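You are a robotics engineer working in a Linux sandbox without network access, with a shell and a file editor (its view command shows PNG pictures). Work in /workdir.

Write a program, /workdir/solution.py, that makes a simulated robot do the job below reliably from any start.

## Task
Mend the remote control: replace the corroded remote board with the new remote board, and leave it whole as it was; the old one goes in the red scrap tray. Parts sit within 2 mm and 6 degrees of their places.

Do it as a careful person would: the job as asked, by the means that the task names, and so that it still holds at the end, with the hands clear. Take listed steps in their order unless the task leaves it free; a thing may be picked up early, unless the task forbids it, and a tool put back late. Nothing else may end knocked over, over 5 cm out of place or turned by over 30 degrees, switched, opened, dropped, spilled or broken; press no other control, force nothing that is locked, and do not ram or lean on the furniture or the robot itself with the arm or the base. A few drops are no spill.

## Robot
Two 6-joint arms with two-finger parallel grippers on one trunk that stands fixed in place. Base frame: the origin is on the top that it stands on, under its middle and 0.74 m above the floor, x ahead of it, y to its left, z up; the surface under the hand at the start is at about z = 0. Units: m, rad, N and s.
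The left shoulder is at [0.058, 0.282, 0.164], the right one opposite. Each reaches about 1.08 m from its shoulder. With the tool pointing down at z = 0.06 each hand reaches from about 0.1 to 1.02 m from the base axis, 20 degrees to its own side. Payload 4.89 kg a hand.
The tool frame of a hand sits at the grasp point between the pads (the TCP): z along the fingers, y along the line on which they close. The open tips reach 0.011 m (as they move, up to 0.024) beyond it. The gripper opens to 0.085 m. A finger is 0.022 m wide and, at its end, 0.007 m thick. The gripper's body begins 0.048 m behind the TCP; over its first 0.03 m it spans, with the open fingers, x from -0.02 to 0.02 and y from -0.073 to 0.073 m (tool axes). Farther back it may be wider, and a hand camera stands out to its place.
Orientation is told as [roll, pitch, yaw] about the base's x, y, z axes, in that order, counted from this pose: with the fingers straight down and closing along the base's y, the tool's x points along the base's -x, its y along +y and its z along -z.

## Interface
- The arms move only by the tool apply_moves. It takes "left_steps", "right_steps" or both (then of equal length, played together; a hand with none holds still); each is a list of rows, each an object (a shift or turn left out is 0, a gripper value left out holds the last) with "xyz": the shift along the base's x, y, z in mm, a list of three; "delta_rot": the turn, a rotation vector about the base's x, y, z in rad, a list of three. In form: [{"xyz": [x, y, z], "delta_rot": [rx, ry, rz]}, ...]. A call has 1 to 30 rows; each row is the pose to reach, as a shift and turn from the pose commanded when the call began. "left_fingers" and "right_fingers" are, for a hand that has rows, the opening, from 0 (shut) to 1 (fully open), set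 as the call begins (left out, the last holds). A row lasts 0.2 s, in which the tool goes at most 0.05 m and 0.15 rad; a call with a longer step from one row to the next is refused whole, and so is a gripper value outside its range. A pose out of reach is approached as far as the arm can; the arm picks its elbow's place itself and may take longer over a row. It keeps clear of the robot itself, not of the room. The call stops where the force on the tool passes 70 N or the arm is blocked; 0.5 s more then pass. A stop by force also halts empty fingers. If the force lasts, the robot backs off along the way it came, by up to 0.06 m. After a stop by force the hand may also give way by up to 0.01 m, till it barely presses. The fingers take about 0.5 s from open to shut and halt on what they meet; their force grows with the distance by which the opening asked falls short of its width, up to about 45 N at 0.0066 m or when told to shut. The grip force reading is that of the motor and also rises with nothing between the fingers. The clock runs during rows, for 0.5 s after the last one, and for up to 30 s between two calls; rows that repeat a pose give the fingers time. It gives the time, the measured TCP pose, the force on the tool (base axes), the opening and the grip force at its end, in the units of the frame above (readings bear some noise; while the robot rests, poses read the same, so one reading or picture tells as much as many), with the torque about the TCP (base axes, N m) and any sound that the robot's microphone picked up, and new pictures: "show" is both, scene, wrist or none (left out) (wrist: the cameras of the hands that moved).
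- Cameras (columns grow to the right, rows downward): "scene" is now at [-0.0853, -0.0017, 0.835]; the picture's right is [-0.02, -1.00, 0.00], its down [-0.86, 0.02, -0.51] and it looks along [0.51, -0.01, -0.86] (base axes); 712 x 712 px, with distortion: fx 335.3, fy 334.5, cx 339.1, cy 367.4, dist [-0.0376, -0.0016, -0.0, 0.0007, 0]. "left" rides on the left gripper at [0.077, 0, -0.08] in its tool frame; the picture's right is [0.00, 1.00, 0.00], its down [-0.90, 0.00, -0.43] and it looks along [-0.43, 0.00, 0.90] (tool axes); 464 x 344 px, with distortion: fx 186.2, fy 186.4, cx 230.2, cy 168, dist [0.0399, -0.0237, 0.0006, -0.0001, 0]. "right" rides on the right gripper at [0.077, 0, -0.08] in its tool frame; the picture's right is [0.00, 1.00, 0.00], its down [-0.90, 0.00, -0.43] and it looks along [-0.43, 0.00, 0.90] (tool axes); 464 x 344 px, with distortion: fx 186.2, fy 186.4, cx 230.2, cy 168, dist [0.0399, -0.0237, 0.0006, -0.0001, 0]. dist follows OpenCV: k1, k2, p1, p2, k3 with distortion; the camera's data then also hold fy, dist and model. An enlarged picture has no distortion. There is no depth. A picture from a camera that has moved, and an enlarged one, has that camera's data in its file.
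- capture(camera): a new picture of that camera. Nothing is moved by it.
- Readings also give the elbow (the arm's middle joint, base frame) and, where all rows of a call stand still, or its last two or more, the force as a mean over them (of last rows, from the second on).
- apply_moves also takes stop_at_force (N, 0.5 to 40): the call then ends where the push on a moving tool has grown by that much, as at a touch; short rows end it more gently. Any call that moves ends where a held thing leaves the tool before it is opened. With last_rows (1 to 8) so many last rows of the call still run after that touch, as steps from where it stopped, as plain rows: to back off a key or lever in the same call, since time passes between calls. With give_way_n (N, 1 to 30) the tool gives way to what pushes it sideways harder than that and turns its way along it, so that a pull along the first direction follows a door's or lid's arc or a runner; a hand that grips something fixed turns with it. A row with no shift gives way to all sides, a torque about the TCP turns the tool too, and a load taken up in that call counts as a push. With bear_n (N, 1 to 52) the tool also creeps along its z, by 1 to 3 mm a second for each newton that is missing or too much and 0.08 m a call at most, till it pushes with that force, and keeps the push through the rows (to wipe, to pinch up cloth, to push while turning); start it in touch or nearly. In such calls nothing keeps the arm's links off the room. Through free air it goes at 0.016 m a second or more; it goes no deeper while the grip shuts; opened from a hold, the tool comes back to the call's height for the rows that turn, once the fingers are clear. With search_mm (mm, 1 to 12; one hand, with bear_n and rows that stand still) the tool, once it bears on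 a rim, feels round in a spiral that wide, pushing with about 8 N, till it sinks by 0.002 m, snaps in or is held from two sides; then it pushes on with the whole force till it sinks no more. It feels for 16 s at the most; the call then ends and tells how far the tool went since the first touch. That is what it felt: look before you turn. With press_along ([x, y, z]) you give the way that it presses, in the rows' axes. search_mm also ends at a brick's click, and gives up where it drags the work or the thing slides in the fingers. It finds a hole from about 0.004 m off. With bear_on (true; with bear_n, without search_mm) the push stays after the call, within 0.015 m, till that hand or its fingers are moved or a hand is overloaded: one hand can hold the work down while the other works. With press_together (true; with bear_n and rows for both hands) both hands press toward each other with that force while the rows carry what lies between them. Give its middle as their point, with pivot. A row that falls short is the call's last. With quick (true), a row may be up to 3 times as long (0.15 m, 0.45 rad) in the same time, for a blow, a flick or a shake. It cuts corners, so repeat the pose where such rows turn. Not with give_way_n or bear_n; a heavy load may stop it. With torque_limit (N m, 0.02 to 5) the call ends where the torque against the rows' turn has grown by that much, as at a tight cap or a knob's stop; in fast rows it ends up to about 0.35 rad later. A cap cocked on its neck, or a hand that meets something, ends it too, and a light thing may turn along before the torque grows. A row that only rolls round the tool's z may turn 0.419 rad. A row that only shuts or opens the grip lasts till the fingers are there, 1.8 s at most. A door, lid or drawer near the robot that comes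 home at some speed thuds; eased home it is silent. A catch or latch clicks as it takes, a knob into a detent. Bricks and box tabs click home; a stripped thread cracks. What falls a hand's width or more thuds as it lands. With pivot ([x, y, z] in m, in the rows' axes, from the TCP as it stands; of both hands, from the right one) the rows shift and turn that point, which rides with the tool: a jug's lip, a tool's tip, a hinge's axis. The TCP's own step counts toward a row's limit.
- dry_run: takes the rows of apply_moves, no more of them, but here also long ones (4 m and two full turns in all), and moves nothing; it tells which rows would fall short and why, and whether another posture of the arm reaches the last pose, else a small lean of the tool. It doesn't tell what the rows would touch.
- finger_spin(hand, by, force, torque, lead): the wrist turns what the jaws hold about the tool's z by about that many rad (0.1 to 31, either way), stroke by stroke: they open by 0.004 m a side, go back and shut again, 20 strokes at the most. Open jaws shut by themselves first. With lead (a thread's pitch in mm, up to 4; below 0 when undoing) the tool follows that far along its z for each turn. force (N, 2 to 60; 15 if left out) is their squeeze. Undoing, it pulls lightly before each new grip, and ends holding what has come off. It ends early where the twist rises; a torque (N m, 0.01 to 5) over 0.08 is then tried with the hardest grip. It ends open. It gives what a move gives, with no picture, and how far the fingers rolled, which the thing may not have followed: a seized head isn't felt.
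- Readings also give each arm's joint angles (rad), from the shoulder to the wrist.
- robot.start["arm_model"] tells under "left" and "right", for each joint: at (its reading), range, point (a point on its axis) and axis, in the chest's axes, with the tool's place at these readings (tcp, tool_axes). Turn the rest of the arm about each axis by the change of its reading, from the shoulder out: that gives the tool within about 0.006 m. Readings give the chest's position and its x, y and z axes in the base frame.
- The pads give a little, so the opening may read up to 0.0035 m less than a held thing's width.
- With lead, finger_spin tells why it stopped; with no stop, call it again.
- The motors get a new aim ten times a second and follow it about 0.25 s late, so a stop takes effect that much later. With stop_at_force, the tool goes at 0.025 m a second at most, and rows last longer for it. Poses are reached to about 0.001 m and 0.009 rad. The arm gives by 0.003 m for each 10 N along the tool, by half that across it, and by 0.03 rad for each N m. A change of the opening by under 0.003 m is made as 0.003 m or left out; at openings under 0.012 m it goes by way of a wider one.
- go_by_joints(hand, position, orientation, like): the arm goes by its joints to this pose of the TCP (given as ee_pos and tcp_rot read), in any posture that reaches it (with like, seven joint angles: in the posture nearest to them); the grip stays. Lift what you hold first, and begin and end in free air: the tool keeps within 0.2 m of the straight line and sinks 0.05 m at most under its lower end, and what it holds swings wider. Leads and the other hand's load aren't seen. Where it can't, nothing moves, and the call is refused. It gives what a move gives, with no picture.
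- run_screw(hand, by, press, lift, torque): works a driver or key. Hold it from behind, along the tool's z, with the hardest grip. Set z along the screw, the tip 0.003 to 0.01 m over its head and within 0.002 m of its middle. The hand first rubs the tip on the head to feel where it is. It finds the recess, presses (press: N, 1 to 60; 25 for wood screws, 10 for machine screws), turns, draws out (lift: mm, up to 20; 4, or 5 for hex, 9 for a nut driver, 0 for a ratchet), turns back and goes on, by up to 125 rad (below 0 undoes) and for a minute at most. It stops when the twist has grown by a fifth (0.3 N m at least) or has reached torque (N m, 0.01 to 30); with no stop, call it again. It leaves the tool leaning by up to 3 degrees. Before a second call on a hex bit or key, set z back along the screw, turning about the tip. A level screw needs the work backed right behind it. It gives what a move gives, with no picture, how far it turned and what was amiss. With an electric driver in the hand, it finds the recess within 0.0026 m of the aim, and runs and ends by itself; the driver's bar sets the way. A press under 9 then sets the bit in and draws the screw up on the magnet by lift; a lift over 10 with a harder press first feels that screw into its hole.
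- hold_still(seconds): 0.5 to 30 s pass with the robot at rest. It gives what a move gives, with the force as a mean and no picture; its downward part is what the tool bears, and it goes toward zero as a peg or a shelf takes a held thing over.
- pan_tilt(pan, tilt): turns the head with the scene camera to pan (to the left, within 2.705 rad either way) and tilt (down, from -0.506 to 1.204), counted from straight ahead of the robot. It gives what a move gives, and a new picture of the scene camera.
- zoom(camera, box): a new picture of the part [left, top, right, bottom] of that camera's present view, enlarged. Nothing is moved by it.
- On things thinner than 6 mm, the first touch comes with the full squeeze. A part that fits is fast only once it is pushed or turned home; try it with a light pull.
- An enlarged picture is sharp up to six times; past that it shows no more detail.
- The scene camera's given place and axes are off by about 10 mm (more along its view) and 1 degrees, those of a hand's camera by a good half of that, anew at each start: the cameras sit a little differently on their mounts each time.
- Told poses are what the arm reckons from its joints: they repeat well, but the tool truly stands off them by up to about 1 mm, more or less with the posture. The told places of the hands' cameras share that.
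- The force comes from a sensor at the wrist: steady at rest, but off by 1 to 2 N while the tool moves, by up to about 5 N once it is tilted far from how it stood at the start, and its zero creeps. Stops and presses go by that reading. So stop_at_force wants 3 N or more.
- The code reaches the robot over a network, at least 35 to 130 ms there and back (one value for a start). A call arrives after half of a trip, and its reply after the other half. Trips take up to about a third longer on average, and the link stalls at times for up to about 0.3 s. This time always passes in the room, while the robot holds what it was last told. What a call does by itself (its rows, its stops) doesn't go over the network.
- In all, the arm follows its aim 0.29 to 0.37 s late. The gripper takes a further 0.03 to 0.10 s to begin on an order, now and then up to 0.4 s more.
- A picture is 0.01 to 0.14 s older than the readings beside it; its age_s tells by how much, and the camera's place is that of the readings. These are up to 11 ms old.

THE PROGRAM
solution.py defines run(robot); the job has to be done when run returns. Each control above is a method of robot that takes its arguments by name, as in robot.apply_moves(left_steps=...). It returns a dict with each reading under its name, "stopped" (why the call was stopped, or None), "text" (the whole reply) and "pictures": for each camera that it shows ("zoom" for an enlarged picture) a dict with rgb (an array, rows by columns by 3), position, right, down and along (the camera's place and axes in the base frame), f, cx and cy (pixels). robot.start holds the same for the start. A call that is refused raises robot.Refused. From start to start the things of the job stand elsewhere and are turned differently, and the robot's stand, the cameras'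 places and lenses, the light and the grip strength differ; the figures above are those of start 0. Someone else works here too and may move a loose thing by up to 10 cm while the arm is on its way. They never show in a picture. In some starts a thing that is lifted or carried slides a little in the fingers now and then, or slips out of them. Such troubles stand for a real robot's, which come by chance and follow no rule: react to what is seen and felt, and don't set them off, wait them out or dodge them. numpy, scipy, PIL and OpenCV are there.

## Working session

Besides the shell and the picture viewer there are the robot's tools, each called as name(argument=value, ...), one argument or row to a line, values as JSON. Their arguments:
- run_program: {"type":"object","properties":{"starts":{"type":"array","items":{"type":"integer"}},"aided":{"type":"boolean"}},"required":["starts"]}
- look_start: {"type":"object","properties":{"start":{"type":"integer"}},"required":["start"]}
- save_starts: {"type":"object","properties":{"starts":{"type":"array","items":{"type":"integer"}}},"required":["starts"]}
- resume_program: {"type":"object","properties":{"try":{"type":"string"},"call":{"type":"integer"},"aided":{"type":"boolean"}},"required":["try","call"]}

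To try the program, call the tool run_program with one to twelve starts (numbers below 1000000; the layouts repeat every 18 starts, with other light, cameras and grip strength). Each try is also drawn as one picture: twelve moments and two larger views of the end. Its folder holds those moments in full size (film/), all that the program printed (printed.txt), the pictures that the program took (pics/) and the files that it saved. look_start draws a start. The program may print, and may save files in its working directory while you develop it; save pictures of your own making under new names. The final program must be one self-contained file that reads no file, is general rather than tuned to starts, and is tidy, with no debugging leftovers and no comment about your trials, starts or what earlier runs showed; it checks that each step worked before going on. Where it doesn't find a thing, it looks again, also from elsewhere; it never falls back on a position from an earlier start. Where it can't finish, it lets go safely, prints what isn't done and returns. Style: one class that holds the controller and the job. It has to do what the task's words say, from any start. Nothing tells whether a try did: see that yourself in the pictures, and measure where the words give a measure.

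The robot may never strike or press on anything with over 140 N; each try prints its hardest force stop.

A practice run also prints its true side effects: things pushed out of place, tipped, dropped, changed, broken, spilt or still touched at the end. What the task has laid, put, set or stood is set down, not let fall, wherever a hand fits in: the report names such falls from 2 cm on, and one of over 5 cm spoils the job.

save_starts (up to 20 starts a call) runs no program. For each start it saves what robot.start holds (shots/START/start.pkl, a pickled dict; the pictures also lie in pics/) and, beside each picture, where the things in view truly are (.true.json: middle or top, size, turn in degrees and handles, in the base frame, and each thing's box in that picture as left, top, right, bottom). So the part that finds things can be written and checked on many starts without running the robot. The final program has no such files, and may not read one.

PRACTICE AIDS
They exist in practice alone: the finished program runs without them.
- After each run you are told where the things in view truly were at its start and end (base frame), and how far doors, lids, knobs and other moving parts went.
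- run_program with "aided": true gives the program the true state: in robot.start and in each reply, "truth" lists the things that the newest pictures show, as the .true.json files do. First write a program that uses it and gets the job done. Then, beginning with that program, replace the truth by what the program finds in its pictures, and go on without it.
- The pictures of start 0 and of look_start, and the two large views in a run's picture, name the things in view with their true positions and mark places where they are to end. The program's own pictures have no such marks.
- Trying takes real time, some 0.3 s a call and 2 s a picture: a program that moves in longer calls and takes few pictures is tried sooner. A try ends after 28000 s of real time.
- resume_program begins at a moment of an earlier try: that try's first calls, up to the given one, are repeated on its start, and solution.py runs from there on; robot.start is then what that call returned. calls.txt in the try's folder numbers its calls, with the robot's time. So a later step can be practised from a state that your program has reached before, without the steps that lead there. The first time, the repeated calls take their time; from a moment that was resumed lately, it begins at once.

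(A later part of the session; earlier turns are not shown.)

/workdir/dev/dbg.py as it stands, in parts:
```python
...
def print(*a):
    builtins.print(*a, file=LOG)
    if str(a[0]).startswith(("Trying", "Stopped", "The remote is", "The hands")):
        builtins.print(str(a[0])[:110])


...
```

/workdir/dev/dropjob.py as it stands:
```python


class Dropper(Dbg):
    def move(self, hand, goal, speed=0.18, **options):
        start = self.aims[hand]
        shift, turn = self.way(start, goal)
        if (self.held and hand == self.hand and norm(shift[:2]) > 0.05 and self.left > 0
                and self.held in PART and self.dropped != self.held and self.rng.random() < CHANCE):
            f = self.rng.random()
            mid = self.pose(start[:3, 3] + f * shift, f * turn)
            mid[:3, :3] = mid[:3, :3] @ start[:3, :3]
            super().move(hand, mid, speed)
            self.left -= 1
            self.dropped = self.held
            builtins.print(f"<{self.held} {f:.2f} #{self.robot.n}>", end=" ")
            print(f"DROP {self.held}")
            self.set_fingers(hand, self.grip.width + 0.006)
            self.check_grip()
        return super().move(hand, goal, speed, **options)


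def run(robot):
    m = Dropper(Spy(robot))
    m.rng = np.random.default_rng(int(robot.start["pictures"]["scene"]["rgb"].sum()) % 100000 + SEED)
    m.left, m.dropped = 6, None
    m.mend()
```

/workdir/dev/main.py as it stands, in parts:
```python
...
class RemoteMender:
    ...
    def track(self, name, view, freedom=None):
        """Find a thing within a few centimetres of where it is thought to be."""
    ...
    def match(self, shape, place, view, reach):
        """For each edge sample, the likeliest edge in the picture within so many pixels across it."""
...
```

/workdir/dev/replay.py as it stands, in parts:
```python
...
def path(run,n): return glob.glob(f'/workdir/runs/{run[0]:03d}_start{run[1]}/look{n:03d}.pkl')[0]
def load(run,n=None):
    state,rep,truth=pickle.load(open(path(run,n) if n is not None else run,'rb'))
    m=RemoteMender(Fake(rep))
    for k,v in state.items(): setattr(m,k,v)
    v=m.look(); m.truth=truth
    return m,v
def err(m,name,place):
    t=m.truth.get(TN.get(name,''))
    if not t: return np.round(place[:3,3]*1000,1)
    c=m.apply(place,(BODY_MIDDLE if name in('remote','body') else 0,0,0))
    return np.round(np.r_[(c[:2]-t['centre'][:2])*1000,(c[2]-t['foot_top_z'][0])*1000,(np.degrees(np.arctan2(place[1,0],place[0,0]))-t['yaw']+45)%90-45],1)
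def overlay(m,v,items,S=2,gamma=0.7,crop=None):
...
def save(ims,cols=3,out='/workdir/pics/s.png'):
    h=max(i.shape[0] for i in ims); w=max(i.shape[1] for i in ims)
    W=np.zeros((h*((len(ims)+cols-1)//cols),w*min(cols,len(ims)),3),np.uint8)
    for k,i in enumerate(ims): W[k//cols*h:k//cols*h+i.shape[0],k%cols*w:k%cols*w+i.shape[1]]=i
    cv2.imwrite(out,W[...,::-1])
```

```bash
cd /workdir; sed -n 800,1180p dev/main.py
```

```text
    def search_from_above(self, name):
        """Search the whole work zone, with the better camera first. Gives the view."""
        sources = [self.head_overviews, self.hand_overviews]
        for overviews in sources[::-1] if self.calibrated else sources:
            for view in overviews():
                if self.search(name, view):
                    return view
        raise RuntimeError(f"cannot find the {name}")

    def hand_overviews(self):
        for y in (0.0, 0.2, -0.2):
            self.travel(self.pose((0.3, y, 0.32)) @ FINGERS_DOWN)
            yield self.look()

    def head_overviews(self):
        """Enlarged pictures of the work zone, with the head turned a little further for each."""
        x0, x1, y0, y1 = WORK_ZONE
        self.park(self.hand)
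        for pan in (0.0, 0.25, -0.25):
            self.reply = self.robot.pan_tilt(pan=pan, tilt=1.1)
            whole = self.view_of(self.reply["pictures"]["scene"])
            pixels = self.project(whole, np.array([(x, y, 0) for x in (x0, x1) for y in (y0, y1)]))
            box = np.clip(np.r_[pixels.min(0), pixels.max(0)], 0, min(whole.image.shape[:2]))
            yield self.view_of(self.robot.zoom(camera="scene", box=box.astype(int).tolist())["pictures"]["zoom"])

    def heights(self, name):
        """The heights at which a thing may lie."""
        levels = (0, SIZE["rest"][2], SEAT["new board"], SIZE["body"][2]) if name in GRIP else (0,)
        return [self.floor + level for level in levels]

    def search(self, name, view, near=None):
        """Look for a thing in any position, around a place or in the whole work zone."""
        x0, x1, y0, y1 = WORK_ZONE
        middle, span = ((x0 + x1) / 2, (y0 + y1) / 2), ((x1 - x0) / 2, (y1 - y0) / 2)
        if near is not None:
            middle, span = near[:2, 3], (0.13, 0.13)
        kind = self.kind(name)
        cell = 5 * MM if kind == "job board" else 2 * MM
        half = np.pi if kind == "remote" else np.pi / 2
        turns = np.arange(-half, half, 4 * cell / SIZE[kind][0]) + self.yaw(self.places.get(name, np.eye(4)))
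        heights = self.heights(name) if near is not None else [np.mean(self.heights(name))]
        found = [hit for z in heights
                 for hit in self.find(self.shapes[kind], self.pose((*middle, z)), view, span, turns, LOOSE, cell, 6)]
        # From far off, even a weak sign of a lost thing is worth a closer look.
        needed = 0.45 if near is None and name in self.places else 0.55
        return self.accept(name, found + self.find_fallen(name, found, view), needed)

    def track(self, name, view, freedom=None):
        """Find a thing within a few centimetres of where it is thought to be."""
        if freedom is None:
            freedom = LOOSE if name in GRIP else STANDING
        guess, found = self.level(self.places[name]), []
        own = [] if freedom is STANDING else [guess[2, 3]]
        for z in own + self.heights(name):
            guess[2, 3] = z
            found += self.find(self.shapes[self.kind(name)], guess, view, (0.03, 0.03),
                               np.arange(-3, 4) * 0.025, freedom)
            if max(quality for _, quality in found) > 0.8:
                break
        return self.accept(name, found + self.find_fallen(name, found, view), 0.6)

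    def find_fallen(self, name, found, view):
        """More fits of a loose part, which may have come to lean on something."""
        if name not in GRIP:
            return []
        return self.find_leaning(self.shapes[name], found, view, (0.032, 0.012), [-0.04, 0, 0.04])

    def find_leaning(self, shape, found, view, span, turns):
        """Where no fit so far is good, more fits that begin from the best one, tipped this way and that."""
        guess, quality = max(found, key=lambda hit: hit[1])
        if quality > 0.8:
            return []
        tips = [(roll, 0) for roll in (0.2, -0.2, 0.5, -0.5)] + [(0, pitch) for pitch in (0.1, -0.1, 0.25, -0.25)]
        return [(place, quality - 0.04) for tip in tips for place, quality in self.find(
            shape, guess @ self.pose(turn=(*tip, 0)), view, span, turns, LEANING, count=2)]

    def refine(self, name, view, freedom):
        """Measure a thing afresh that should not have moved; fails if it has."""
        known = self.places[name]
        found = self.find(self.shapes[name], known, view, (0.018, 0.004), [0], freedom)
        return bool(found) and norm((found[0][0] - known)[:3, 3]) < 3 * MM and self.accept(name, found, 0.45)

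    def accept(self, name, found, needed):
        """Take the best plausible fit as the thing's place, if it is good enough."""
        place, quality = max((hit for hit in found if self.plausible(name, *hit)),
                             key=lambda hit: hit[1], default=(None, 0))
        if quality < needed:
            return False
        self.places[name] = place if name in ("remote", "body", "keypad") else self.facing(place, self.heading())
        return True

    def plausible(self, name, place, quality):
        """A weak fit far off the job board, or where the other board lies, shows something else."""
        twin = self.places.get({"old board": "new board", "new board": "old board"}.get(name))
        if twin is not None and norm((place - twin)[:2, 3]) < 25 * MM:
            return quality > 0.75
        if "job board" in self.places and self.distance_to("job board", place[None, :3, 3])[0] > 0.02:
            return quality > 0.75
        return True

    # ------------------------------------------------------------------ fitting edges to pictures

    @staticmethod
    def view_of(picture, mount=np.eye(4)):
        told = np.eye(4)
        axes = np.column_stack([picture["right"], picture["down"], picture["along"]])
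        told[:3, :3], told[:3, 3] = Rotation.from_matrix(axes).as_matrix(), picture["position"]
        return SimpleNamespace(
            told=told, pose=told @ mount, boxes=[], dist=picture.get("dist", np.zeros(5)),
            focal=np.array([picture["f"], picture.get("fy", picture["f"])]),
            centre=np.array([picture["cx"], picture["cy"]]),
            image=cv2.GaussianBlur(picture["rgb"].astype(np.float32), (0, 0), 0.7))

    @staticmethod
    def project(view, points, camera=None):
        camera = view.pose if camera is None else camera
        local = (points - camera[:3, 3]) @ camera[:3, :3]
        x, y = (local[..., i] / np.maximum(local[..., 2], MM) for i in (0, 1))
        k1, k2, p1, p2, k3 = view.dist
        r2 = np.minimum(x * x + y * y, 3.0)
        gain = 1 + r2 * (k1 + r2 * (k2 + r2 * k3))
        bent = np.stack([x * gain + 2 * p1 * x * y + p2 * (r2 + 2 * x * x),
                         y * gain + 2 * p2 * x * y + p1 * (r2 + 2 * y * y)], -1)
        return bent * view.focal + view.centre

    @staticmethod
    def sample(image, pixels):
        return cv2.remap(image, pixels.astype(np.float32), None, cv2.INTER_LINEAR,
                         borderMode=cv2.BORDER_REPLICATE)

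    def visible(self, view, points, pixels):
        """Which points lie in the picture and behind neither the gripper nor its load."""
        seen = ((pixels > 3) & (pixels < np.array(view.image.shape[1::-1]) - 4)).all(-1)
        for frame, low, high in view.boxes:
            eye = self.apply(inv(frame), view.pose[:3, 3])
            ray = self.apply(inv(frame), points) - eye + 1e-9
            a, b = (low - eye) / ray, (high - eye) / ray
            enter, leave = np.minimum(a, b).max(-1), np.maximum(a, b).min(-1)
            seen &= (enter > leave) | (enter > 1) | (leave < 0)
        return seen

    def silhouette(self, shape, place, view):
        """Of the levels of each edge sample, the one that lies outermost as the camera sees it."""
        eye = self.apply(inv(place), view.pose[:3, 3])
        outward = np.cross(np.cross((0, 0, 1), shape.normals), shape.points[:, 0] - eye)
        outward *= np.sign((outward * shape.normals).sum(1))[:, None]
        level = np.einsum("nkj,nj->nk", shape.points, outward).argmax(1)
        return shape.points[np.arange(len(level)), level]

    def match(self, shape, place, view, reach):
        """For each edge sample, the likeliest edge in the picture within so many pixels across it."""
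        points = self.silhouette(shape, place, view)
        pixels, along, out = (self.project(view, self.apply(place, points + 1e-4 * step))
                              for step in (0, np.cross((0, 0, 1), shape.normals), shape.normals))
        along = (along - pixels) / (norm(along - pixels, axis=1, keepdims=True) + 1e-12)
        across = along[:, ::-1] * (1, -1)
        across *= np.sign((across * (out - pixels)).sum(1))[:, None]
        steps = np.arange(-reach - 1.5, reach + 1.6, 0.5)
        line = pixels[:, None] + across[:, None] * steps[:, None]
        colours = np.mean([self.sample(view.image, line + k * along[:, None]) for k in (-1, 0, 1)], 0)
        profile = np.einsum("nsj,nj->ns", colours, shape.cues)
        slope = profile[:, 4:] - profile[:, :-4]
        before, here, after, steps = slope[:, :-2], slope[:, 1:-1], slope[:, 2:], steps[3:-3]
        contrast = here / (colours[:, 3:-3].max(2) + 12)
        merit = np.minimum(contrast, 0.6) * np.exp(-0.5 * (steps / (0.8 * reach)) ** 2)
        merit *= (here >= before) & (here > after) & (contrast > 0.07)
        best = np.arange(len(points)), merit.argmax(1)
        offset = steps[best[1]] + 0.25 * ((before - after) / np.minimum(before - 2 * here + after, -1e-6))[best]
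        seen = self.visible(view, self.apply(place, points), pixels)
        hit = seen & (merit[best] > 0)
        close = np.abs(offset) < np.clip(((out - pixels) * across).sum(1) * 11, 1.5, 2.4)
        return SimpleNamespace(
            points=points[hit], across=across[hit], pixels=(pixels + across * offset[:, None])[hit],
            weights=np.minimum(contrast[best] / 0.25, 1)[hit], seen=seen, close=hit & close)

    def misfit(self, found, place, view, camera=None):
        pixels = self.project(view, self.apply(place, found.points), camera)
        return ((pixels - found.pixels) * found.across).sum(1)

    def fit(self, shape, guess, view, freedom):
        """Pull a model on to the picture's edges. Gives its pose and the share of edges that agree."""
        place = guess
        for reach in (6, 4, 3, 2, 2, 2):
            found = self.match(shape, place, view, reach)
            for _ in range(3):
                error = self.misfit(found, place, view)
                slopes = np.array([(self.misfit(found, self.nudged(place, step), view) - error) / 1e-5
                                   for step in np.eye(6) * 1e-5])
                weighted = slopes * found.weights / (1 + (4 * error / reach) ** 2) ** 2
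                strayed = self.vector(inv(guess) @ place)
                place = self.nudged(place, -np.linalg.solve(
                    weighted @ slopes.T + np.diag(freedom ** -2), weighted @ error + strayed / freedom ** 2))
        found = self.match(shape, place, view, 2.5)
        shares = [found.close[group].sum() / max(found.seen[group].sum(), 0.25 * group.sum()) for group in shape.groups]
        return place, 0.5 * (min(shares) + np.mean(shares))

    def find(self, shape, around, view, span, turns, freedom, cell=MM, count=3):
        """Slide and turn a model in the plane of a pose, and fit it where it agrees best."""
        height = shape.points[:, 0, 2].mean()
        margin = int(norm(shape.points[..., :2], axis=-1).max() / cell * 1.25) + 2
        nx, ny = (int(half / cell) for half in span)
        x, y = np.meshgrid(*(np.arange(-n - margin, n + margin + 1) * cell for n in (nx, ny)))
        plane = self.apply(around, np.dstack([x, y, np.full_like(x, height)]))
        pixels = self.project(view, plane)
        flat = cv2.GaussianBlur(self.sample(view.image, pixels), (0, 0), 0.8)
        slopes = np.array(np.gradient(flat, axis=(1, 0))) / (flat.max(2, keepdims=True) + 12)
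        slopes *= self.visible(view, plane, pixels)[..., None]
        fields = {}
        for cue in map(tuple, np.unique(shape.cues, axis=0)):
            slope = slopes @ np.float32(cue)
            fields[cue] = slope / np.sqrt((slope ** 2).sum(0) + 0.04 ** 2)
        eye = self.apply(inv(around), view.pose[:3, 3])
        some = np.linspace(0, len(shape.cues) - 1, min(len(shape.cues), 130)).astype(int)
        best = np.full((2 * ny + 1, 2 * nx + 1), -np.inf, np.float32)
        best_turn = np.zeros_like(best)
        for turn in turns:
            turned = self.pose(turn=(0, 0, turn))
            rays = self.apply(turned, self.silhouette(shape, around @ turned, view)[some]) - eye
            cells = (eye + rays * (height - eye[2]) / rays[:, 2:])[:, :2] / cell + margin
            cells = np.clip(np.round(cells).astype(int), 0, 2 * margin)
            normals = np.float32(self.apply(turned, shape.normals[some]))
            score = np.zeros_like(best)
            for (i, j), normal, cue in zip(cells, normals, shape.cues[some]):
                window = fields[tuple(cue)][:, j:j + 2 * ny + 1, i:i + 2 * nx + 1]
                score += normal[0] * window[0] + normal[1] * window[1]
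            best_turn[score > best] = turn
            best = np.maximum(best, score)
        peaks = np.argwhere(best >= cv2.dilate(best, np.ones((7, 7))))
        peaks = peaks[np.argsort(-best[tuple(peaks.T)])][:count]
        guesses = [around @ self.pose(((i - nx) * cell, (j - ny) * cell, 0), (0, 0, best_turn[j, i]))
                   for j, i in peaks]
        return sorted((self.fit(shape, guess, view, freedom) for guess in guesses), key=lambda hit: -hit[1])

    # ------------------------------------------------------------------ models of the things (mm)

    @staticmethod
    def contour(cue, size, levels, counts, radius=0.0, centre=(0, 0), outer=True):
        """Edge samples round a rounded rectangle, at levels given as (height, inset).

        counts tells how many lie on each end, on each side and on each corner.
        """
        half = np.array(size) / 2 - radius
        samples = []
        for quarter in range(4):
            angle = quarter * np.pi / 2
            normal = np.array([np.cos(angle), np.sin(angle)])
            out, along = normal * half, normal[::-1] * (-1, 1) * half
            count = counts[quarter % 2]
            samples += [(out + along * ((2 * k + 1) / count - 1), normal) for k in range(count)]
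            arc = [angle + (k + 0.5) / counts[2] * np.pi / 2 for k in range(counts[2])]
            samples += [(out + along, np.array([np.cos(a), np.sin(a)])) for a in arc]
        return [([(*(centre + point + normal * (radius - inset)), z) for z, inset in (levels * 4)[:4]],
                 (*normal, 0), CUES[cue], outer) for point, normal in samples]

    def build_shapes(self):
        contour = self.contour
        grid = [(14.5 * i, 12.5 * j) for i in range(-3, 4) for j in (-1, 0, 1)]

        def pattern(cue, size, z):
            return [s for centre in grid for s in contour(cue, size, [(z, 0)], (2, 2, 0), 0, centre, False)]

        def pin_holes(z):
            return [s for x in (-57.5, 57.5)
                    for s in contour("hole", (3.6, 3.6), [(z, 0)], (0, 0, 2), 1.8, (x, 0))]

        def keys(low, top):
            colours = {"red": grid[2], "green": grid[-3], "yellow": grid[-2], "blue": grid[-1]}
            return [s for cue, centre in colours.items() for s in contour(
                cue, (6.7, 6.4), [(top - 2, 0), (low, 0), (top, 2)], (2, 2, 0), 1.5, centre, False)]

        def rim(z):
            return contour("pale", (142.8, 50), [(z + 11.9, 0), (z + 9, 0)], (12, 40, 3), 5.6)

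        def board(name, pads):
            return contour(name, (130, 38), [(1.6, 0)], (12, 36, 0), 2) + pattern(pads, (8.15, 7.45), 1.7)

        shell = contour("black", (184.6, 50), [(13, 0), (1.2, 0), (0, 1.2)], (16, 55, 3), 6.3, (20, 0))
        cover = contour("black", (39.3, 50), [(22.5, 0), (25.6, 1.3), (27, 4.5), (1.2, 0)], (10, 8, 2), 6.3, (92.6, 0))
        wall = contour("hole", (176.2, 36), [(13, 0)], (12, 0, 0), 0, (20, 0))
        shell = [s for s in shell + wall if s[0][0][0] < 60]
        cover = [s for s in cover if s[0][0][0] > 82]
        shapes = {
            "job board": contour("blue", (600, 240), [(0, 0)], (20, 45, 0), 12),
            "scrap tray": contour("red", (170, 85), [(17.5, 0), (0, 2)], (14, 28, 3), 8),
            "rest": contour("black", (100, 20), [(7, 0), (8, 1), (1, 0)], (8, 24, 0), 1.5),
            "body": shell + cover,
            "remote": rim(13) + cover + keys(24.9, 30),
            "face plate": rim(0) + pattern("hole", (8.7, 8), 11.9),
            "keypad": contour("pale", (130, 38.1), [(2, 0), (0, 0)], (12, 36, 0), 1.5) + pin_holes(2) + keys(2, 10),
            "old board": board("old board", "pad on brown"),
            "new board": board("new board", "pad on green")}
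        for name, samples in shapes.items():
            points, normals, cues, outer = map(np.array, zip(*samples))
            ends = np.abs(normals[:, 0]) > 0.3
            groups = [group for group in (outer & ends, outer & ~ends, ~outer) if group.any()]
            shapes[name] = SimpleNamespace(points=points * MM, normals=normals, cues=cues, groups=groups)
        return shapes

    # ------------------------------------------------------------------ geometry

    @staticmethod
    def kind(name):
        return "rest" if name.startswith("rest") else name

    @staticmethod
    def pose(shift=(0, 0, 0), turn=(0, 0, 0)):
        matrix = np.eye(4)
        matrix[:3, :3], matrix[:3, 3] = Rotation.from_rotvec(turn).as_matrix(), shift
        return matrix

    @staticmethod
    def vector(place):
        return np.r_[place[:3, 3], Rotation.from_matrix(place[:3, :3]).as_rotvec()]

    @staticmethod
    def way(start, goal):
        """The shift and the turn from one pose to another, in the base's axes."""
        return (goal - start)[:3, 3], Rotation.from_matrix(goal[:3, :3] @ start[:3, :3].T).as_rotvec()

    @staticmethod
    def apply(place, points):
        return np.asarray(points) @ place[:3, :3].T + place[:3, 3]

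    def nudged(self, place, step):
        return place @ self.pose(step[:3], step[3:])

    def raised(self, place, height):
        return self.pose((0, 0, height)) @ place

    @staticmethod
    def yaw(place):
        return np.arctan2(place[1, 0], place[0, 0])

    def level(self, place):
        return self.pose(place[:3, 3], (0, 0, self.yaw(place)))

    def on_floor(self, place):
        return self.raised(self.level(place), self.floor - place[2, 3])

    def facing(self, place, other):
        """A symmetric thing's pose, turned half round if it then points more nearly like another."""
        return place if place[:3, 0] @ other[:3, 0] >= 0 else place @ self.pose(turn=(0, 0, np.pi))

    @staticmethod
    def corners(name):
        return np.array([SIZE[name] * (x, y, 0) for x in (-0.5, 0.5) for y in (-0.5, 0.5)])

    @staticmethod
    def grid(length, width):
        return np.array([(x * length, y * width, 0) for x in np.linspace(-0.5, 0.5, 15)
                         for y in np.linspace(-0.5, 0.5, 7)])

    def footprint(self, name):
        return self.apply(self.places[name], self.grid(*SIZE[name][:2]))

    def relief(self, points, *without):
        """The height of what is known to lie under each point, some things left out."""
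        top = self.floor - JOB_BOARD_THICKNESS * (self.distance_to("job board", points) > 4 * MM)
        for name in set(self.places) - {*without, "job board"}:
            place, outside = self.places[name], self.distance_to(name, points)
            local = self.apply(inv(place), points)
            local[:, 2] = KEYS_HEIGHT if name == "keypad" else SIZE[self.kind(name)][2]
            if name == "scrap tray":
                local[outside < -6 * MM, 2] = TRAY_FLOOR
            if name == "body":
                front = local[:, 0] < SIZE["face plate"][0] / 2
                local[front, 2] = np.where(outside < -9.5 * MM, SEAT["new board"], SEAT["face plate"])[front]
            top = np.where(outside < 0, np.maximum(top, self.apply(place, local)[:, 2]), top)
        return top

    def distance_to(self, name, points):
        """How far points lie outside a thing's outline, seen from above; below 0 inside it."""
        middle = (BODY_MIDDLE if name in ("remote", "body") else 0, 0)
        local = self.apply(inv(self.level(self.places[name])), points)[:, :2] - middle
        return (np.abs(local) - SIZE[self.kind(name)][:2] / 2).max(1)


def run(robot):
    RemoteMender(robot).mend()
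```

```bash
cd /workdir; awk 'length>120{print FILENAME": "FNR": "length}' dev/main.py; python3 -m pyflakes dev/main.py 2>&1 | head; cat dev/lg.sh; cat dev/show.py; cat dev/mkjob.sh; ls runs | tail -14
```

```text
python3.13: No module named pyflakes
#!/bin/bash
# condensed log: lg.sh RUN START [width]
d=/workdir/runs/$(printf %03d $1)_start$2; f=$d/log.txt; [ -f $f ] || f=$d/printed.txt
awk '/^  #/{n=$1; if ($0 ~ /heard|stopped/ && $0 !~ /stop_at_force.: 4/) print substr($0,1,230); next}{print n, $0}' $f | sed -e 's/ at \[[^]]*\] yaw [-0-9.]*//' -e 's/, age [0-9]*//' -e 's/  */ /g' -e 's/stopped in row//' -e 's/ (left hand): the force on the tool changed.*//' | cut -c1-${3:-170}
import sys,glob,cv2,numpy as np,re,pickle
ims=[]; TN=('face plate','rubber keypad','corroded remote board','new remote board','remote body')
for a in sys.argv[1:]:
    r,s,n=map(int,a.split(','))
    fs=sorted(glob.glob(f'/workdir/runs/{r:03d}_start{s}/look*.pkl'))
    f=[f for f in fs if int(re.search(r'look(\d+)',f).group(1))>=n]
    f=f[0] if f else fs[-1]
    st,rep,tr=pickle.load(open(f,'rb'))
    im=rep['pictures'][st['hand']]['rgb'][...,::-1]
    print(f,[(k,t['centre'],t['tilt']) for k,t in tr.items() if 'centre' in t and 2<t.get('tilt',0) and k in TN])
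    ims.append(cv2.resize(im,None,fx=1.15,fy=1.15,interpolation=cv2.INTER_CUBIC))
while len(ims)%3 and len(ims)>3: ims.append(ims[0]*0)
cv2.imwrite('/workdir/pics/s.png',np.vstack([np.hstack(ims[i:i+3]) for i in range(0,len(ims),3)]))
#!/bin/bash
cd /workdir; (cat dev/main.py dev/dbg.py; echo "SEED=$1; CHANCE=$2; PART=$3"; cat ${4:-dev/dropjob.py}) | sed 's/builtins.print(str(a\[0\])\[:110\])/builtins.print("[" + " ".join(str(a[0]).split(":")[-1].split()[-4:]) + "]", end=" ") if "slipped" not in str(a[0]) else 0/' > solution.py
060_start33
060_start35
061_start18
061_start19
061_start20
061_start21
061_start22
061_start24
061_start25
061_start27
061_start29
061_start30
061_start31
061_start33
```

```bash
cd /workdir; for s in 20 27 29 31 33; do echo "== $s"; grep -v "^ " runs/061_start$s/printed.txt | tail -8 | cut -c1-200; done
```

```text
== 20
<face plate 0.48 #67> <keypad 0.65 #132> <new board 0.25 #232> <keypad 0.60 #289> [cannot find the keypad.] 
== 27
<face plate 0.78 #71> <old board 0.76 #201> [find the old board.] 
== 29
<face plate 0.49 #73> <keypad 0.35 #146> <old board 0.07 #208> <new board 0.76 #271> <keypad 0.03 #333> [something on its way.] [something on its way.] [stopped on its way.] [be pushed clear first.] [
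== 31
<face plate 0.68 #74> <keypad 0.81 #148> [cannot find the keypad.] 
== 33
<face plate 0.21 #79> <keypad 0.98 #152> <old board 0.65 #211> <new board 0.75 #273> [needed a better grip.] [be pushed clear first.] [be pushed clear first.] [be pushed clear first.] [be pushed clear
```

```bash
cd /workdir; python3 dev/show.py 61,20,290 61,27,202 61,29,334 61,31,149 61,33,274 61,33,300
```

```text
/workdir/runs/061_start20/look295.pkl [('rubber keypad', [0.322, -0.041, 0.016], 175)]
/workdir/runs/061_start27/look207.pkl [('corroded remote board', [0.345, 0.174, 0.024], 14)]
/workdir/runs/061_start29/look339.pkl [('rubber keypad', [0.295, -0.223, 0.017], 15)]
/workdir/runs/061_start31/look154.pkl [('rubber keypad', [0.339, 0.016, 0.032], 24)]
/workdir/runs/061_start33/look279.pkl []
/workdir/runs/061_start33/look306.pkl []
```

View /workdir/pics/s.png

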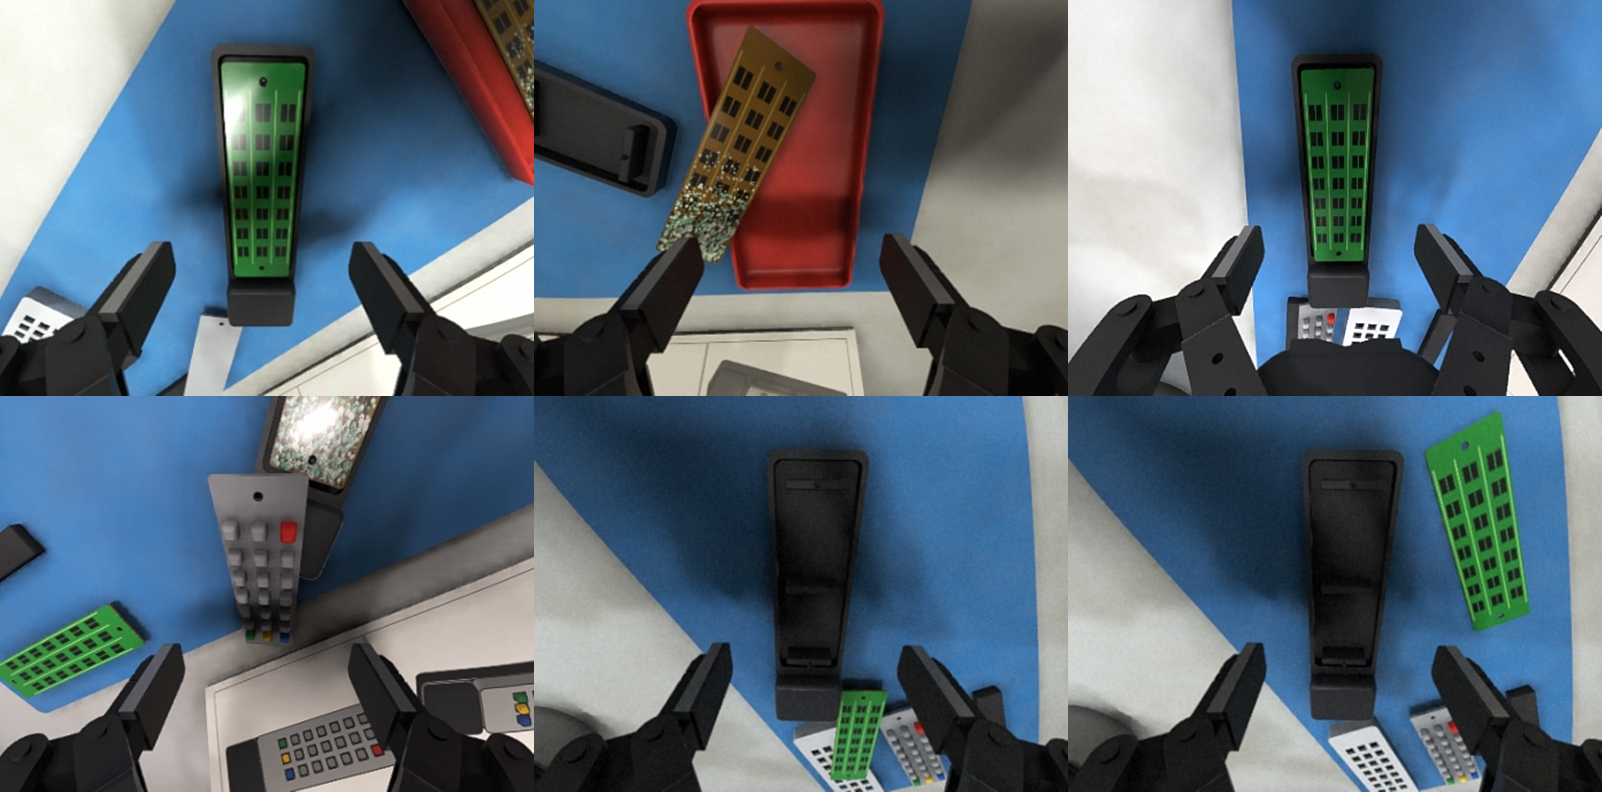

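```bash
cd /workdir; cat dev/replay.py; dev/lg.sh 61 27 | tail -40; echo; dev/lg.sh 61 31 | tail -30
```

```text
import sys,pickle,glob,copy; sys.path.insert(0,'/workdir/dev')
from main import *
np.set_printoptions(suppress=True, linewidth=200)
TN = {"remote": "remote body", "body": "remote body", "face plate": "face plate", "keypad": "rubber keypad",
      "old board": "corroded remote board", "new board": "new remote board", "scrap tray": "scrap tray", "job board": "job board"}
class Fake:
    def __init__(s,rep): s.start=rep
    def apply_moves(s,**k): return s.start
def path(run,n): return glob.glob(f'/workdir/runs/{run[0]:03d}_start{run[1]}/look{n:03d}.pkl')[0]
def load(run,n=None):
    state,rep,truth=pickle.load(open(path(run,n) if n is not None else run,'rb'))
    m=RemoteMender(Fake(rep))
    for k,v in state.items(): setattr(m,k,v)
    v=m.look(); m.truth=truth
    return m,v
def err(m,name,place):
    t=m.truth.get(TN.get(name,''))
    if not t: return np.round(place[:3,3]*1000,1)
    c=m.apply(place,(BODY_MIDDLE if name in('remote','body') else 0,0,0))
    return np.round(np.r_[(c[:2]-t['centre'][:2])*1000,(c[2]-t['foot_top_z'][0])*1000,(np.degrees(np.arctan2(place[1,0],place[0,0]))-t['yaw']+45)%90-45],1)
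def overlay(m,v,items,S=2,gamma=0.7,crop=None):
    im=cv2.resize(np.clip(255*(v.image/255)**gamma,0,255).astype(np.uint8),None,fx=S,fy=S,interpolation=cv2.INTER_CUBIC)
    for name,place in items:
        sh=m.shapes[m.kind(name)]
        f=m.match(sh,place,v,2); px=m.project(v,m.apply(place,m.silhouette(sh,place,v)))
        for p,se,cl in zip(px,f.seen,f.close):
            cv2.circle(im,tuple(np.round((p+0.5)*S-0.5).astype(int)),1,(0,255,0) if cl else (255,0,0) if se else (255,255,0),-1)
    if crop: im=im[crop[1]*S:crop[3]*S,crop[0]*S:crop[2]*S]
    return im
def save(ims,cols=3,out='/workdir/pics/s.png'):
    h=max(i.shape[0] for i in ims); w=max(i.shape[1] for i in ims)
    W=np.zeros((h*((len(ims)+cols-1)//cols),w*min(cols,len(ims)),3),np.uint8)
    for k,i in enumerate(ims): W[k//cols*h:k//cols*h+i.shape[0],k%cols*w:k%cols*w+i.shape[1]]=i
    cv2.imwrite(out,W[...,::-1])
#87 HOLD [-0.2 -0.1 24.7 4. -1.4 -1.6] face plate tilt 17.2 | ERR xy [0.6 1.4] z 22.7 yaw 0.4 (tilt 18)
#91 HOLD [ 0.1 -1. 25.2 -0.6 0.5 -2.6] face plate tilt 0.4 | ERR xy [-0.2 0.7] z 1.5 yaw 0.4 (tilt 1)
#98 ACCEPT [1.0, 0.29, 0.29] face plate tilt 0.7 | ERR xy [-0.4 0.6] z -0.0 yaw 0.4 (tilt 0)
#98 ===== take the keypad out
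#102 ACCEPT [0.98, 0.24, 0.23] keypad tilt 0.2 | ERR xy [-0.8 -0.8] z 0.8 yaw 0.4 (tilt 0)
#111 ACCEPT [0.97, 0.25, 0.23] keypad tilt 0.4 | ERR xy [-0.6 -0.9] z 0.5 yaw 0.5 (tilt 0)
#117 HOLD [ 7.5 -0.2 28.4 -4.5 -11.4 -2.1] keypad tilt 0.7 | ERR xy [-0.3 -0.8] z 0.3 yaw 0.6 (tilt 0)
#119 HOLD [ 9.5 -0.5 28.7 -4.9 -13.7 0.2] keypad tilt 0.2 | ERR xy [-1.1 0.7] z 0.9 yaw -0.1 (tilt 1)
#126 ACCEPT [0.85, 0.19, 0.18] keypad tilt 0.2 | ERR xy [-0.6 0.6] z 0.4 yaw -0.1 (tilt 0)
#131 ACCEPT [0.8, 0.2, 0.18] keypad tilt 0.3 | ERR xy [-0.6 0.5] z 0.5 yaw -0.1 (tilt 0)
#137 HOLD [22.5 0.1 22.6 2.3 2.3 9.1] keypad tilt 0.1 | ERR xy [-1.1 0.8] z 1.2 yaw 0.4 (tilt 0)
 #142 240s l n3 [0.3475, -0.2348, 0.0622] [0.003, -0.002, -1.559] F[-0.1, -0.3, 0.4] w0.0187 g0.1 {'stop_at_force': 7} [' 3 (left hand): the held thing left the tool; the
#143 Trying again to take the keypad out: the keypad slipped out of the fingers.
#147 ACCEPT [1.0, 1.0, 0.18] keypad tilt 0.2 | ERR xy [-0.8 -0.2] z 1.2 yaw 0.1 (tilt 0)
#152 ACCEPT [0.93, 0.25, 0.2] keypad tilt 0.2 | ERR xy [-0.8 -0. ] z 1.1 yaw 0.1 (tilt 0)
#158 HOLD [ 7.2 -0.4 22.2 7. -6.7 1.1] keypad tilt 0.5 | ERR xy [-0.3 -0.2] z 1.0 yaw 0.0 (tilt 0)
#162 HOLD [ 7.2 -0.8 22.2 9.5 -6.7 1.5] keypad tilt 0.3 | ERR xy [-0.3 -0.7] z 1.6 yaw -0.5 (tilt 0)
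#173 ACCEPT [0.98, 0.21, 0.19] keypad tilt 0.4 | ERR xy [-1.2 -0.3] z 1.2 yaw -0.4 (tilt 0)
#173 ===== put the old board in the scrap tray
#177 ACCEPT [1.0, 0.41, 0.25] scrap tray tilt 0.0 | ERR xy [-1.6 0.4] z 0.4 yaw 0.3 (tilt 0)
#181 ACCEPT [0.8, 0.26, 0.26] old board tilt 0.5 | ERR xy [-0.3 -0.5] z 0.0 yaw 0.6 (tilt 0)
#185 ACCEPT [0.8, 0.32, 0.26, 0.8] old board tilt 0.3 | ERR xy [-0. -0.6] z -0.1 yaw 0.6 (tilt 0)
#194 ACCEPT [0.88, 0.29, 0.27] old board tilt 0.7 | ERR xy [-0.1 -0.7] z -0.3 yaw 0.6 (tilt 0)
#200 HOLD [ 0. -0.2 20.3 9.8 -8.5 -2.4] old board tilt 0.7 | ERR xy [ 0.2 -0.3] z -0.5 yaw 0.6 (tilt 0)
#201 DROP old board
#203 Trying again to put the old board in the scrap tray: the old board slipped out of the fingers.
#207 ACCEPT [0.86, 0.35, 0.23] scrap tray tilt 0.0 | ERR xy [-2.1 0.3] z 0.4 yaw 0.4 (tilt 0)
#211 REJECT [0.57, 0.32, 0.3, 0.57] old board tilt 11.4 | ERR xy [-26.8 15.2] z 8.2 yaw -0.3 (tilt 14)
#211 ACCEPT [0.42, 0.36, 0.32, 0.29] old board tilt 15.6 | ERR xy [-1.9 0.7] z 12.2 yaw 0.0 (tilt 14)
#214 REJECT [0.43, 0.38, 0.23, 0.43] old board tilt 15.0 | ERR xy [-1.8 0.5] z 11.8 yaw 0.0 (tilt 14)
#214 REJECT [0.43, 0.42, 0.39, 0.34] old board tilt 15.0 | ERR xy [-1.8 0.5] z 11.8 yaw 0.0 (tilt 14)
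#216 ACCEPT [0.66, 0.4, 0.34, 0.17] old board tilt 1.1 | ERR xy [-1.5 1.7] z 11.3 yaw 2.5 (tilt 14)
#218 REJECT [0.41, 0.4, 0.25, 0.44] old board tilt 15.3 | ERR xy [-1.8 1. ] z 12.0 yaw 0.0 (tilt 14)
#218 ACCEPT [0.44, 0.43, 0.4, 0.3] old board tilt 14.9 | ERR xy [-1.8 1. ] z 11.9 yaw 0.0 (tilt 14)
#220 REJECT [0.42, 0.38, 0.26, 0.43] old board tilt 14.8 | ERR xy [-2. 0.5] z 12.0 yaw -0.0 (tilt 14)
#220 ACCEPT [0.43, 0.39, 0.38, 0.36] old board tilt 15.4 | ERR xy [-2. 0.4] z 12.0 yaw 0.0 (tilt 14)
#222 REJECT [0.49, 0.31, 0.27, 0.51] old board tilt 14.8 | ERR xy [-1.8 0.8] z 11.9 yaw -0.0 (tilt 14)
#222 ACCEPT [0.51, 0.42, 0.37, 0.34] old board tilt 14.8 | ERR xy [-1.8 0.8] z 11.9 yaw -0.0 (tilt 14)
#222 Stopped: cannot find the old board.
#222 Not done: put the old board in the scrap tray; fit the new board; fit the keypad; snap the face plate on

#71 HOLD [ 0.4 -0. 24.6 1.6 7. -7.5] face plate tilt 0.3 | ERR xy [-0.7 -0.3] z -0.3 yaw -0.2 (tilt 0)
#74 DROP face plate
#76 Trying again to take the face plate off: the face plate slipped out of the fingers.
#80 ACCEPT [0.27, 0.25, 0.24, 0.27] face plate tilt 20.6 | ERR xy [-2.3 2.1] z 25.0 yaw 0.1 (tilt 20)
#85 ACCEPT [0.91, 0.29, 0.29] face plate tilt 20.4 | ERR xy [-2.2 1.7] z 24.9 yaw 0.2 (tilt 20)
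#89 HOLD [-0.2 -0.2 24.6 1.2 0.5 2.9] face plate tilt 20.4 | ERR xy [-2.6 2. ] z 25.0 yaw 0.1 (tilt 20)
#93 HOLD [-0.8 -0.1 24.4 -1.4 0.3 2.2] face plate tilt 0.3 | ERR xy [-0.4 -0. ] z 0.7 yaw 0.1 (tilt 0)
#100 ACCEPT [1.0, 0.29, 0.29] face plate tilt 0.2 | ERR xy [-0.4 -0.2] z -0.2 yaw 0.1 (tilt 0)
#100 ===== take the keypad out
#103 ACCEPT [1.0, 0.23, 0.19] keypad tilt 0.3 | ERR xy [-0.1 -0.3] z 0.1 yaw -0.3 (tilt 0)
#111 ACCEPT [0.96, 0.37, 0.23] keypad tilt 0.1 | ERR xy [-0.1 -0.7] z -0.2 yaw -0.3 (tilt 0)
#116 HOLD [ 8. -0.1 28.2 -16.2 -6.3 3.1] keypad tilt 0.7 | ERR xy [0.3 0.9] z 0.6 yaw -0.4 (tilt 1)
#118 HOLD [ 7.7 1.5 28.7 -22.7 -15. 2. ] keypad tilt 1.1 | ERR xy [-1.7 0.6] z 0.6 yaw 0.1 (tilt 1)
#129 ACCEPT [0.88, 0.19, 0.16] keypad tilt 0.2 | ERR xy [-1.5 -0.4] z 0.1 yaw 0.1 (tilt 0)
#138 ACCEPT [0.84, 0.25, 0.18] keypad tilt 0.2 | ERR xy [-1.4 -0.3] z 0.4 yaw 0.0 (tilt 0)
#145 HOLD [21.5 1.4 21.7 1.7 1.2 1.7] keypad tilt 0.2 | ERR xy [-1.4 -0.2] z 0.7 yaw 0.1 (tilt 0)
#148 DROP keypad
#150 Trying again to take the keypad out: the keypad slipped out of the fingers.
#154 REJECT [0.35, 0.32, 0.14, 0.35] keypad tilt 22.1 | ERR xy [-1.4 0.8] z 26.6 yaw -0.3 (tilt 24)
#154 REJECT [0.28, 0.18, 0.18, 0.17] keypad tilt 0.3 | ERR xy [-55.4 58.2] z 23.7 yaw -19.6 (tilt 24)
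#157 REJECT [0.43, 0.3, 0.14, 0.43] keypad tilt 0.5 | ERR xy [1.7 2. ] z 4.9 yaw -4.2 (tilt 24)
#157 REJECT [0.29, 0.18, 0.16, 0.15] keypad tilt 8.7 | ERR xy [-1.8 -2.8] z 7.9 yaw 2.7 (tilt 24)
#159 REJECT [0.33, 0.29, 0.28, 0.27] keypad tilt 0.3 | ERR xy [-91.9 94.5] z 22.5 yaw -19.3 (tilt 24)
#161 REJECT [0.33, 0.3, 0.21, 0.19] keypad tilt 0.4 | ERR xy [-92.2 93.7] z 24.4 yaw -19.2 (tilt 24)
#163 REJECT [0.36, 0.36, 0.34, 0.3] keypad tilt 0.3 | ERR xy [-91.5 93.6] z 25.0 yaw -19.1 (tilt 24)
#167 REJECT [0.38, 0.27, 0.27, 0.23] keypad tilt 42.5 | ERR xy [-87.1 89.1] z 2.2 yaw -18.4 (tilt 24)
#169 REJECT [0.42, 0.27, 0.25, 0.23] keypad tilt 1.4 | ERR xy [-87.4 89.3] z 3.6 yaw -18.7 (tilt 24)
#171 REJECT [0.38, 0.31, 0.27, 0.25] keypad tilt 43.9 | ERR xy [-87.8 89.1] z 1.9 yaw -18.7 (tilt 24)
#171 Stopped: cannot find the keypad.
#171 Not done: take the keypad out; put the old board in the scrap tray; fit the new board; fit the keypad; snap the face plate on
```

```bash
cd /workdir; cat dev/dbg.py; cat dev/dropjob.py; cat dev/pl.py
```

```text
# ======================= debug wrapper =======================
np.set_printoptions(suppress=True, linewidth=200)
import builtins
LOG = open("log.txt", "w", buffering=1)


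def print(*a):
    builtins.print(*a, file=LOG)
    if str(a[0]).startswith(("Trying", "Stopped", "The remote is", "The hands")):
        builtins.print(str(a[0])[:110])


TN = {"remote": "remote body", "body": "remote body", "face plate": "face plate", "keypad": "rubber keypad",
      "old board": "corroded remote board", "new board": "new remote board", "scrap tray": "scrap tray", "job board": "job board"}


class Spy:
    def __init__(self, robot):
        self._r = robot
        self.start = robot.start
        self.Refused = robot.Refused
        self.n = 0
        self.truth = {t["name"]: t for t in robot.start.get("truth", [])}
        self.tt = {k: 0 for k in self.truth}

    def __getattr__(self, name):
        f = getattr(self._r, name)

        def call(**kw):
            rep = f(**kw)
            self.n += 1
            for t in rep.get("truth", None) or []:
                self.truth[t["name"]] = t
                self.tt[t["name"]] = self.n
            if kw.get("show"):
                self.last_shown, self.shown_n = rep, self.n
            extra = [l for l in rep["text"].split("\n") if l.startswith("heard") or l.startswith("stopped")]
            if name == "apply_moves":
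                h = "left" if "left_steps" in kw else "right"
                opts = {k: (round(float(v), 3) if isinstance(v, float) else v) for k, v in kw.items() if "steps" not in k}
                print(f"  #{self.n} {rep['time_s']:.0f}s {h[0]} n{len(kw[h + '_steps'])} {rep[h + '_ee_pos']} {rep[h + '_tcp_rot']} F{rep[h + '_force']} w{rep[h + '_gripper_width']} g{rep[h + '_grip_force']} {opts or ''} {[e[:70] for e in extra] or ''}")
            else:
                print(f"  #{self.n} {name} {extra or ''}")
            return rep
        return call


class Dbg(RemoteMender):
    def err(self, name, place):
        t = self.robot.truth.get(TN.get(name, ""))
        v = self.vector(place)
        txt = f"{name} at {np.round(v[:3] * 1000, 1)} yaw {np.degrees(np.arctan2(place[1, 0], place[0, 0])):.1f} tilt {np.degrees(np.arccos(min(1, place[2, 2]))):.1f}"
        if t and "centre" in t:
            c = self.apply(place, (BODY_MIDDLE if name in ("remote", "body") else 0, 0, 0))
            e = (c[:2] - t["centre"][:2]) * 1000
            dy = (np.degrees(np.arctan2(place[1, 0], place[0, 0])) - t["yaw"] + 45) % 90 - 45
            txt += f" | ERR xy {np.round(e, 1)} z {(c[2] - t['foot_top_z'][0]) * 1000:.1f} yaw {dy:.1f} (tilt {t['tilt']}, age {self.robot.n - self.robot.tt[t['name']]})"
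        return txt

    def accept(self, name, found, needed):
        ok = super().accept(name, found, needed)
        if not needed:
            return ok
        qs = [round(float(q), 2) for _, q in found][:4]
        print(" ACCEPT" if ok else " REJECT", qs, self.err(name, self.places[name] if ok else max(found, key=lambda h: h[1])[0]) if found else name)
        return ok

    def measure_hold(self, view):
        name = self.held
        ok = super().measure_hold(view)
        print(" HOLD" if ok else " NOHOLD", np.round(self.vector(self.in_hand @ FINGERS_DOWN) * 1000, 1), self.err(name, self.held_pose()))
        return ok

    def look(self, *a, **k):
        import pickle, copy
        state = copy.deepcopy({k: getattr(self, k) for k in ("places", "held", "in_hand", "mount", "floor", "hand", "aims", "calibrated")})
        try:
            return super().look(*a, **k)
        finally:
            rep = self.robot.last_shown
            pickle.dump((state, rep, dict(self.robot.truth)), open(f"look{self.robot.shown_n:03d}.pkl", "wb"))

    def make_room(self, name):
        n = self.robot.n
        super().make_room(name)
        if self.robot.n > n:
            print("Trying: MADE ROOM")

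    def persist(self, what, step):
        print("=====", what)
        super().persist(what, step)
        if what.startswith("calib"):
            print(" MOUNT", np.round(self.vector(self.mount) * 1000, 1), "floor", round(self.floor * 1000, 2))
            for n, p in self.places.items():
                print("   ", self.err(n, p))


def run(robot):
    Dbg(Spy(robot)).mend()


class Dropper(Dbg):
    def move(self, hand, goal, speed=0.18, **options):
        start = self.aims[hand]
        shift, turn = self.way(start, goal)
        if (self.held and hand == self.hand and norm(shift[:2]) > 0.05 and self.left > 0
                and self.held in PART and self.dropped != self.held and self.rng.random() < CHANCE):
            f = self.rng.random()
            mid = self.pose(start[:3, 3] + f * shift, f * turn)
            mid[:3, :3] = mid[:3, :3] @ start[:3, :3]
            super().move(hand, mid, speed)
            self.left -= 1
            self.dropped = self.held
            builtins.print(f"<{self.held} {f:.2f} #{self.robot.n}>", end=" ")
            print(f"DROP {self.held}")
            self.set_fingers(hand, self.grip.width + 0.006)
            self.check_grip()
        return super().move(hand, goal, speed, **options)


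def run(robot):
    m = Dropper(Spy(robot))
    m.rng = np.random.default_rng(int(robot.start["pictures"]["scene"]["rgb"].sum()) % 100000 + SEED)
    m.left, m.dropped = 6, None
    m.mend()
s=open('/workdir/dev/main.py').read()
def rep(a,b,n=1):
    global s
    assert s.count(a)==n,(a,s.count(a))
    s=s.replace(a,b)
def between(a,b,new):
    global s
    assert s.count(a)==1,(a,s.count(a))
    i=s.index(a); j=s.index(b,i); s=s[:i]+new+s[j:]
def done():
    open('/workdir/dev/main.py','w').write(s)
    open('/workdir/solution.py','w').write(s+open('/workdir/dev/dbg.py').read())
    compile(s,'main','exec')
```

```bash
cd /workdir; cat > /tmp/a.py <<'EOF'
import sys; sys.path.insert(0,'/workdir/dev')
from replay import *
ims=[]
for run,n,name in (((61,27),214,'old board'),((61,27),218,'old board'),((61,31),154,'keypad')):
    m,v=load(run,n)
    got=[]
    orig=m.accept
    def acc(nm,found,needed):
        got.extend(found); return False
    m.accept=acc
    m.track(name,v)
    p,q=max(got,key=lambda h:h[1])
    sh=m.shapes[name]; f=m.match(sh,p,v,2.5)
    print(q,err(m,name,p),[(int(f.close[g].sum()),int(f.seen[g].sum()),int(g.sum())) for g in sh.groups])
    ims.append(overlay(m,v,[(name,p)],S=3,gamma=0.8,crop=(120,0,340,290)))
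save(ims)
EOF
python3 /tmp/a.py
```

```text
0.5476322751322751 [-1.8  0.5 11.8  0. ] [(11, 24, 24), (61, 72, 72), (142, 168, 168)]
0.5562301587301587 [-1.8  1.  12.   0. ] [(11, 24, 24), (66, 72, 72), (139, 168, 168)]
0.5370833333333334 [-1.4  0.8 26.6 -0.3] [(19, 40, 40), (54, 72, 72), (26, 32, 32)]
```

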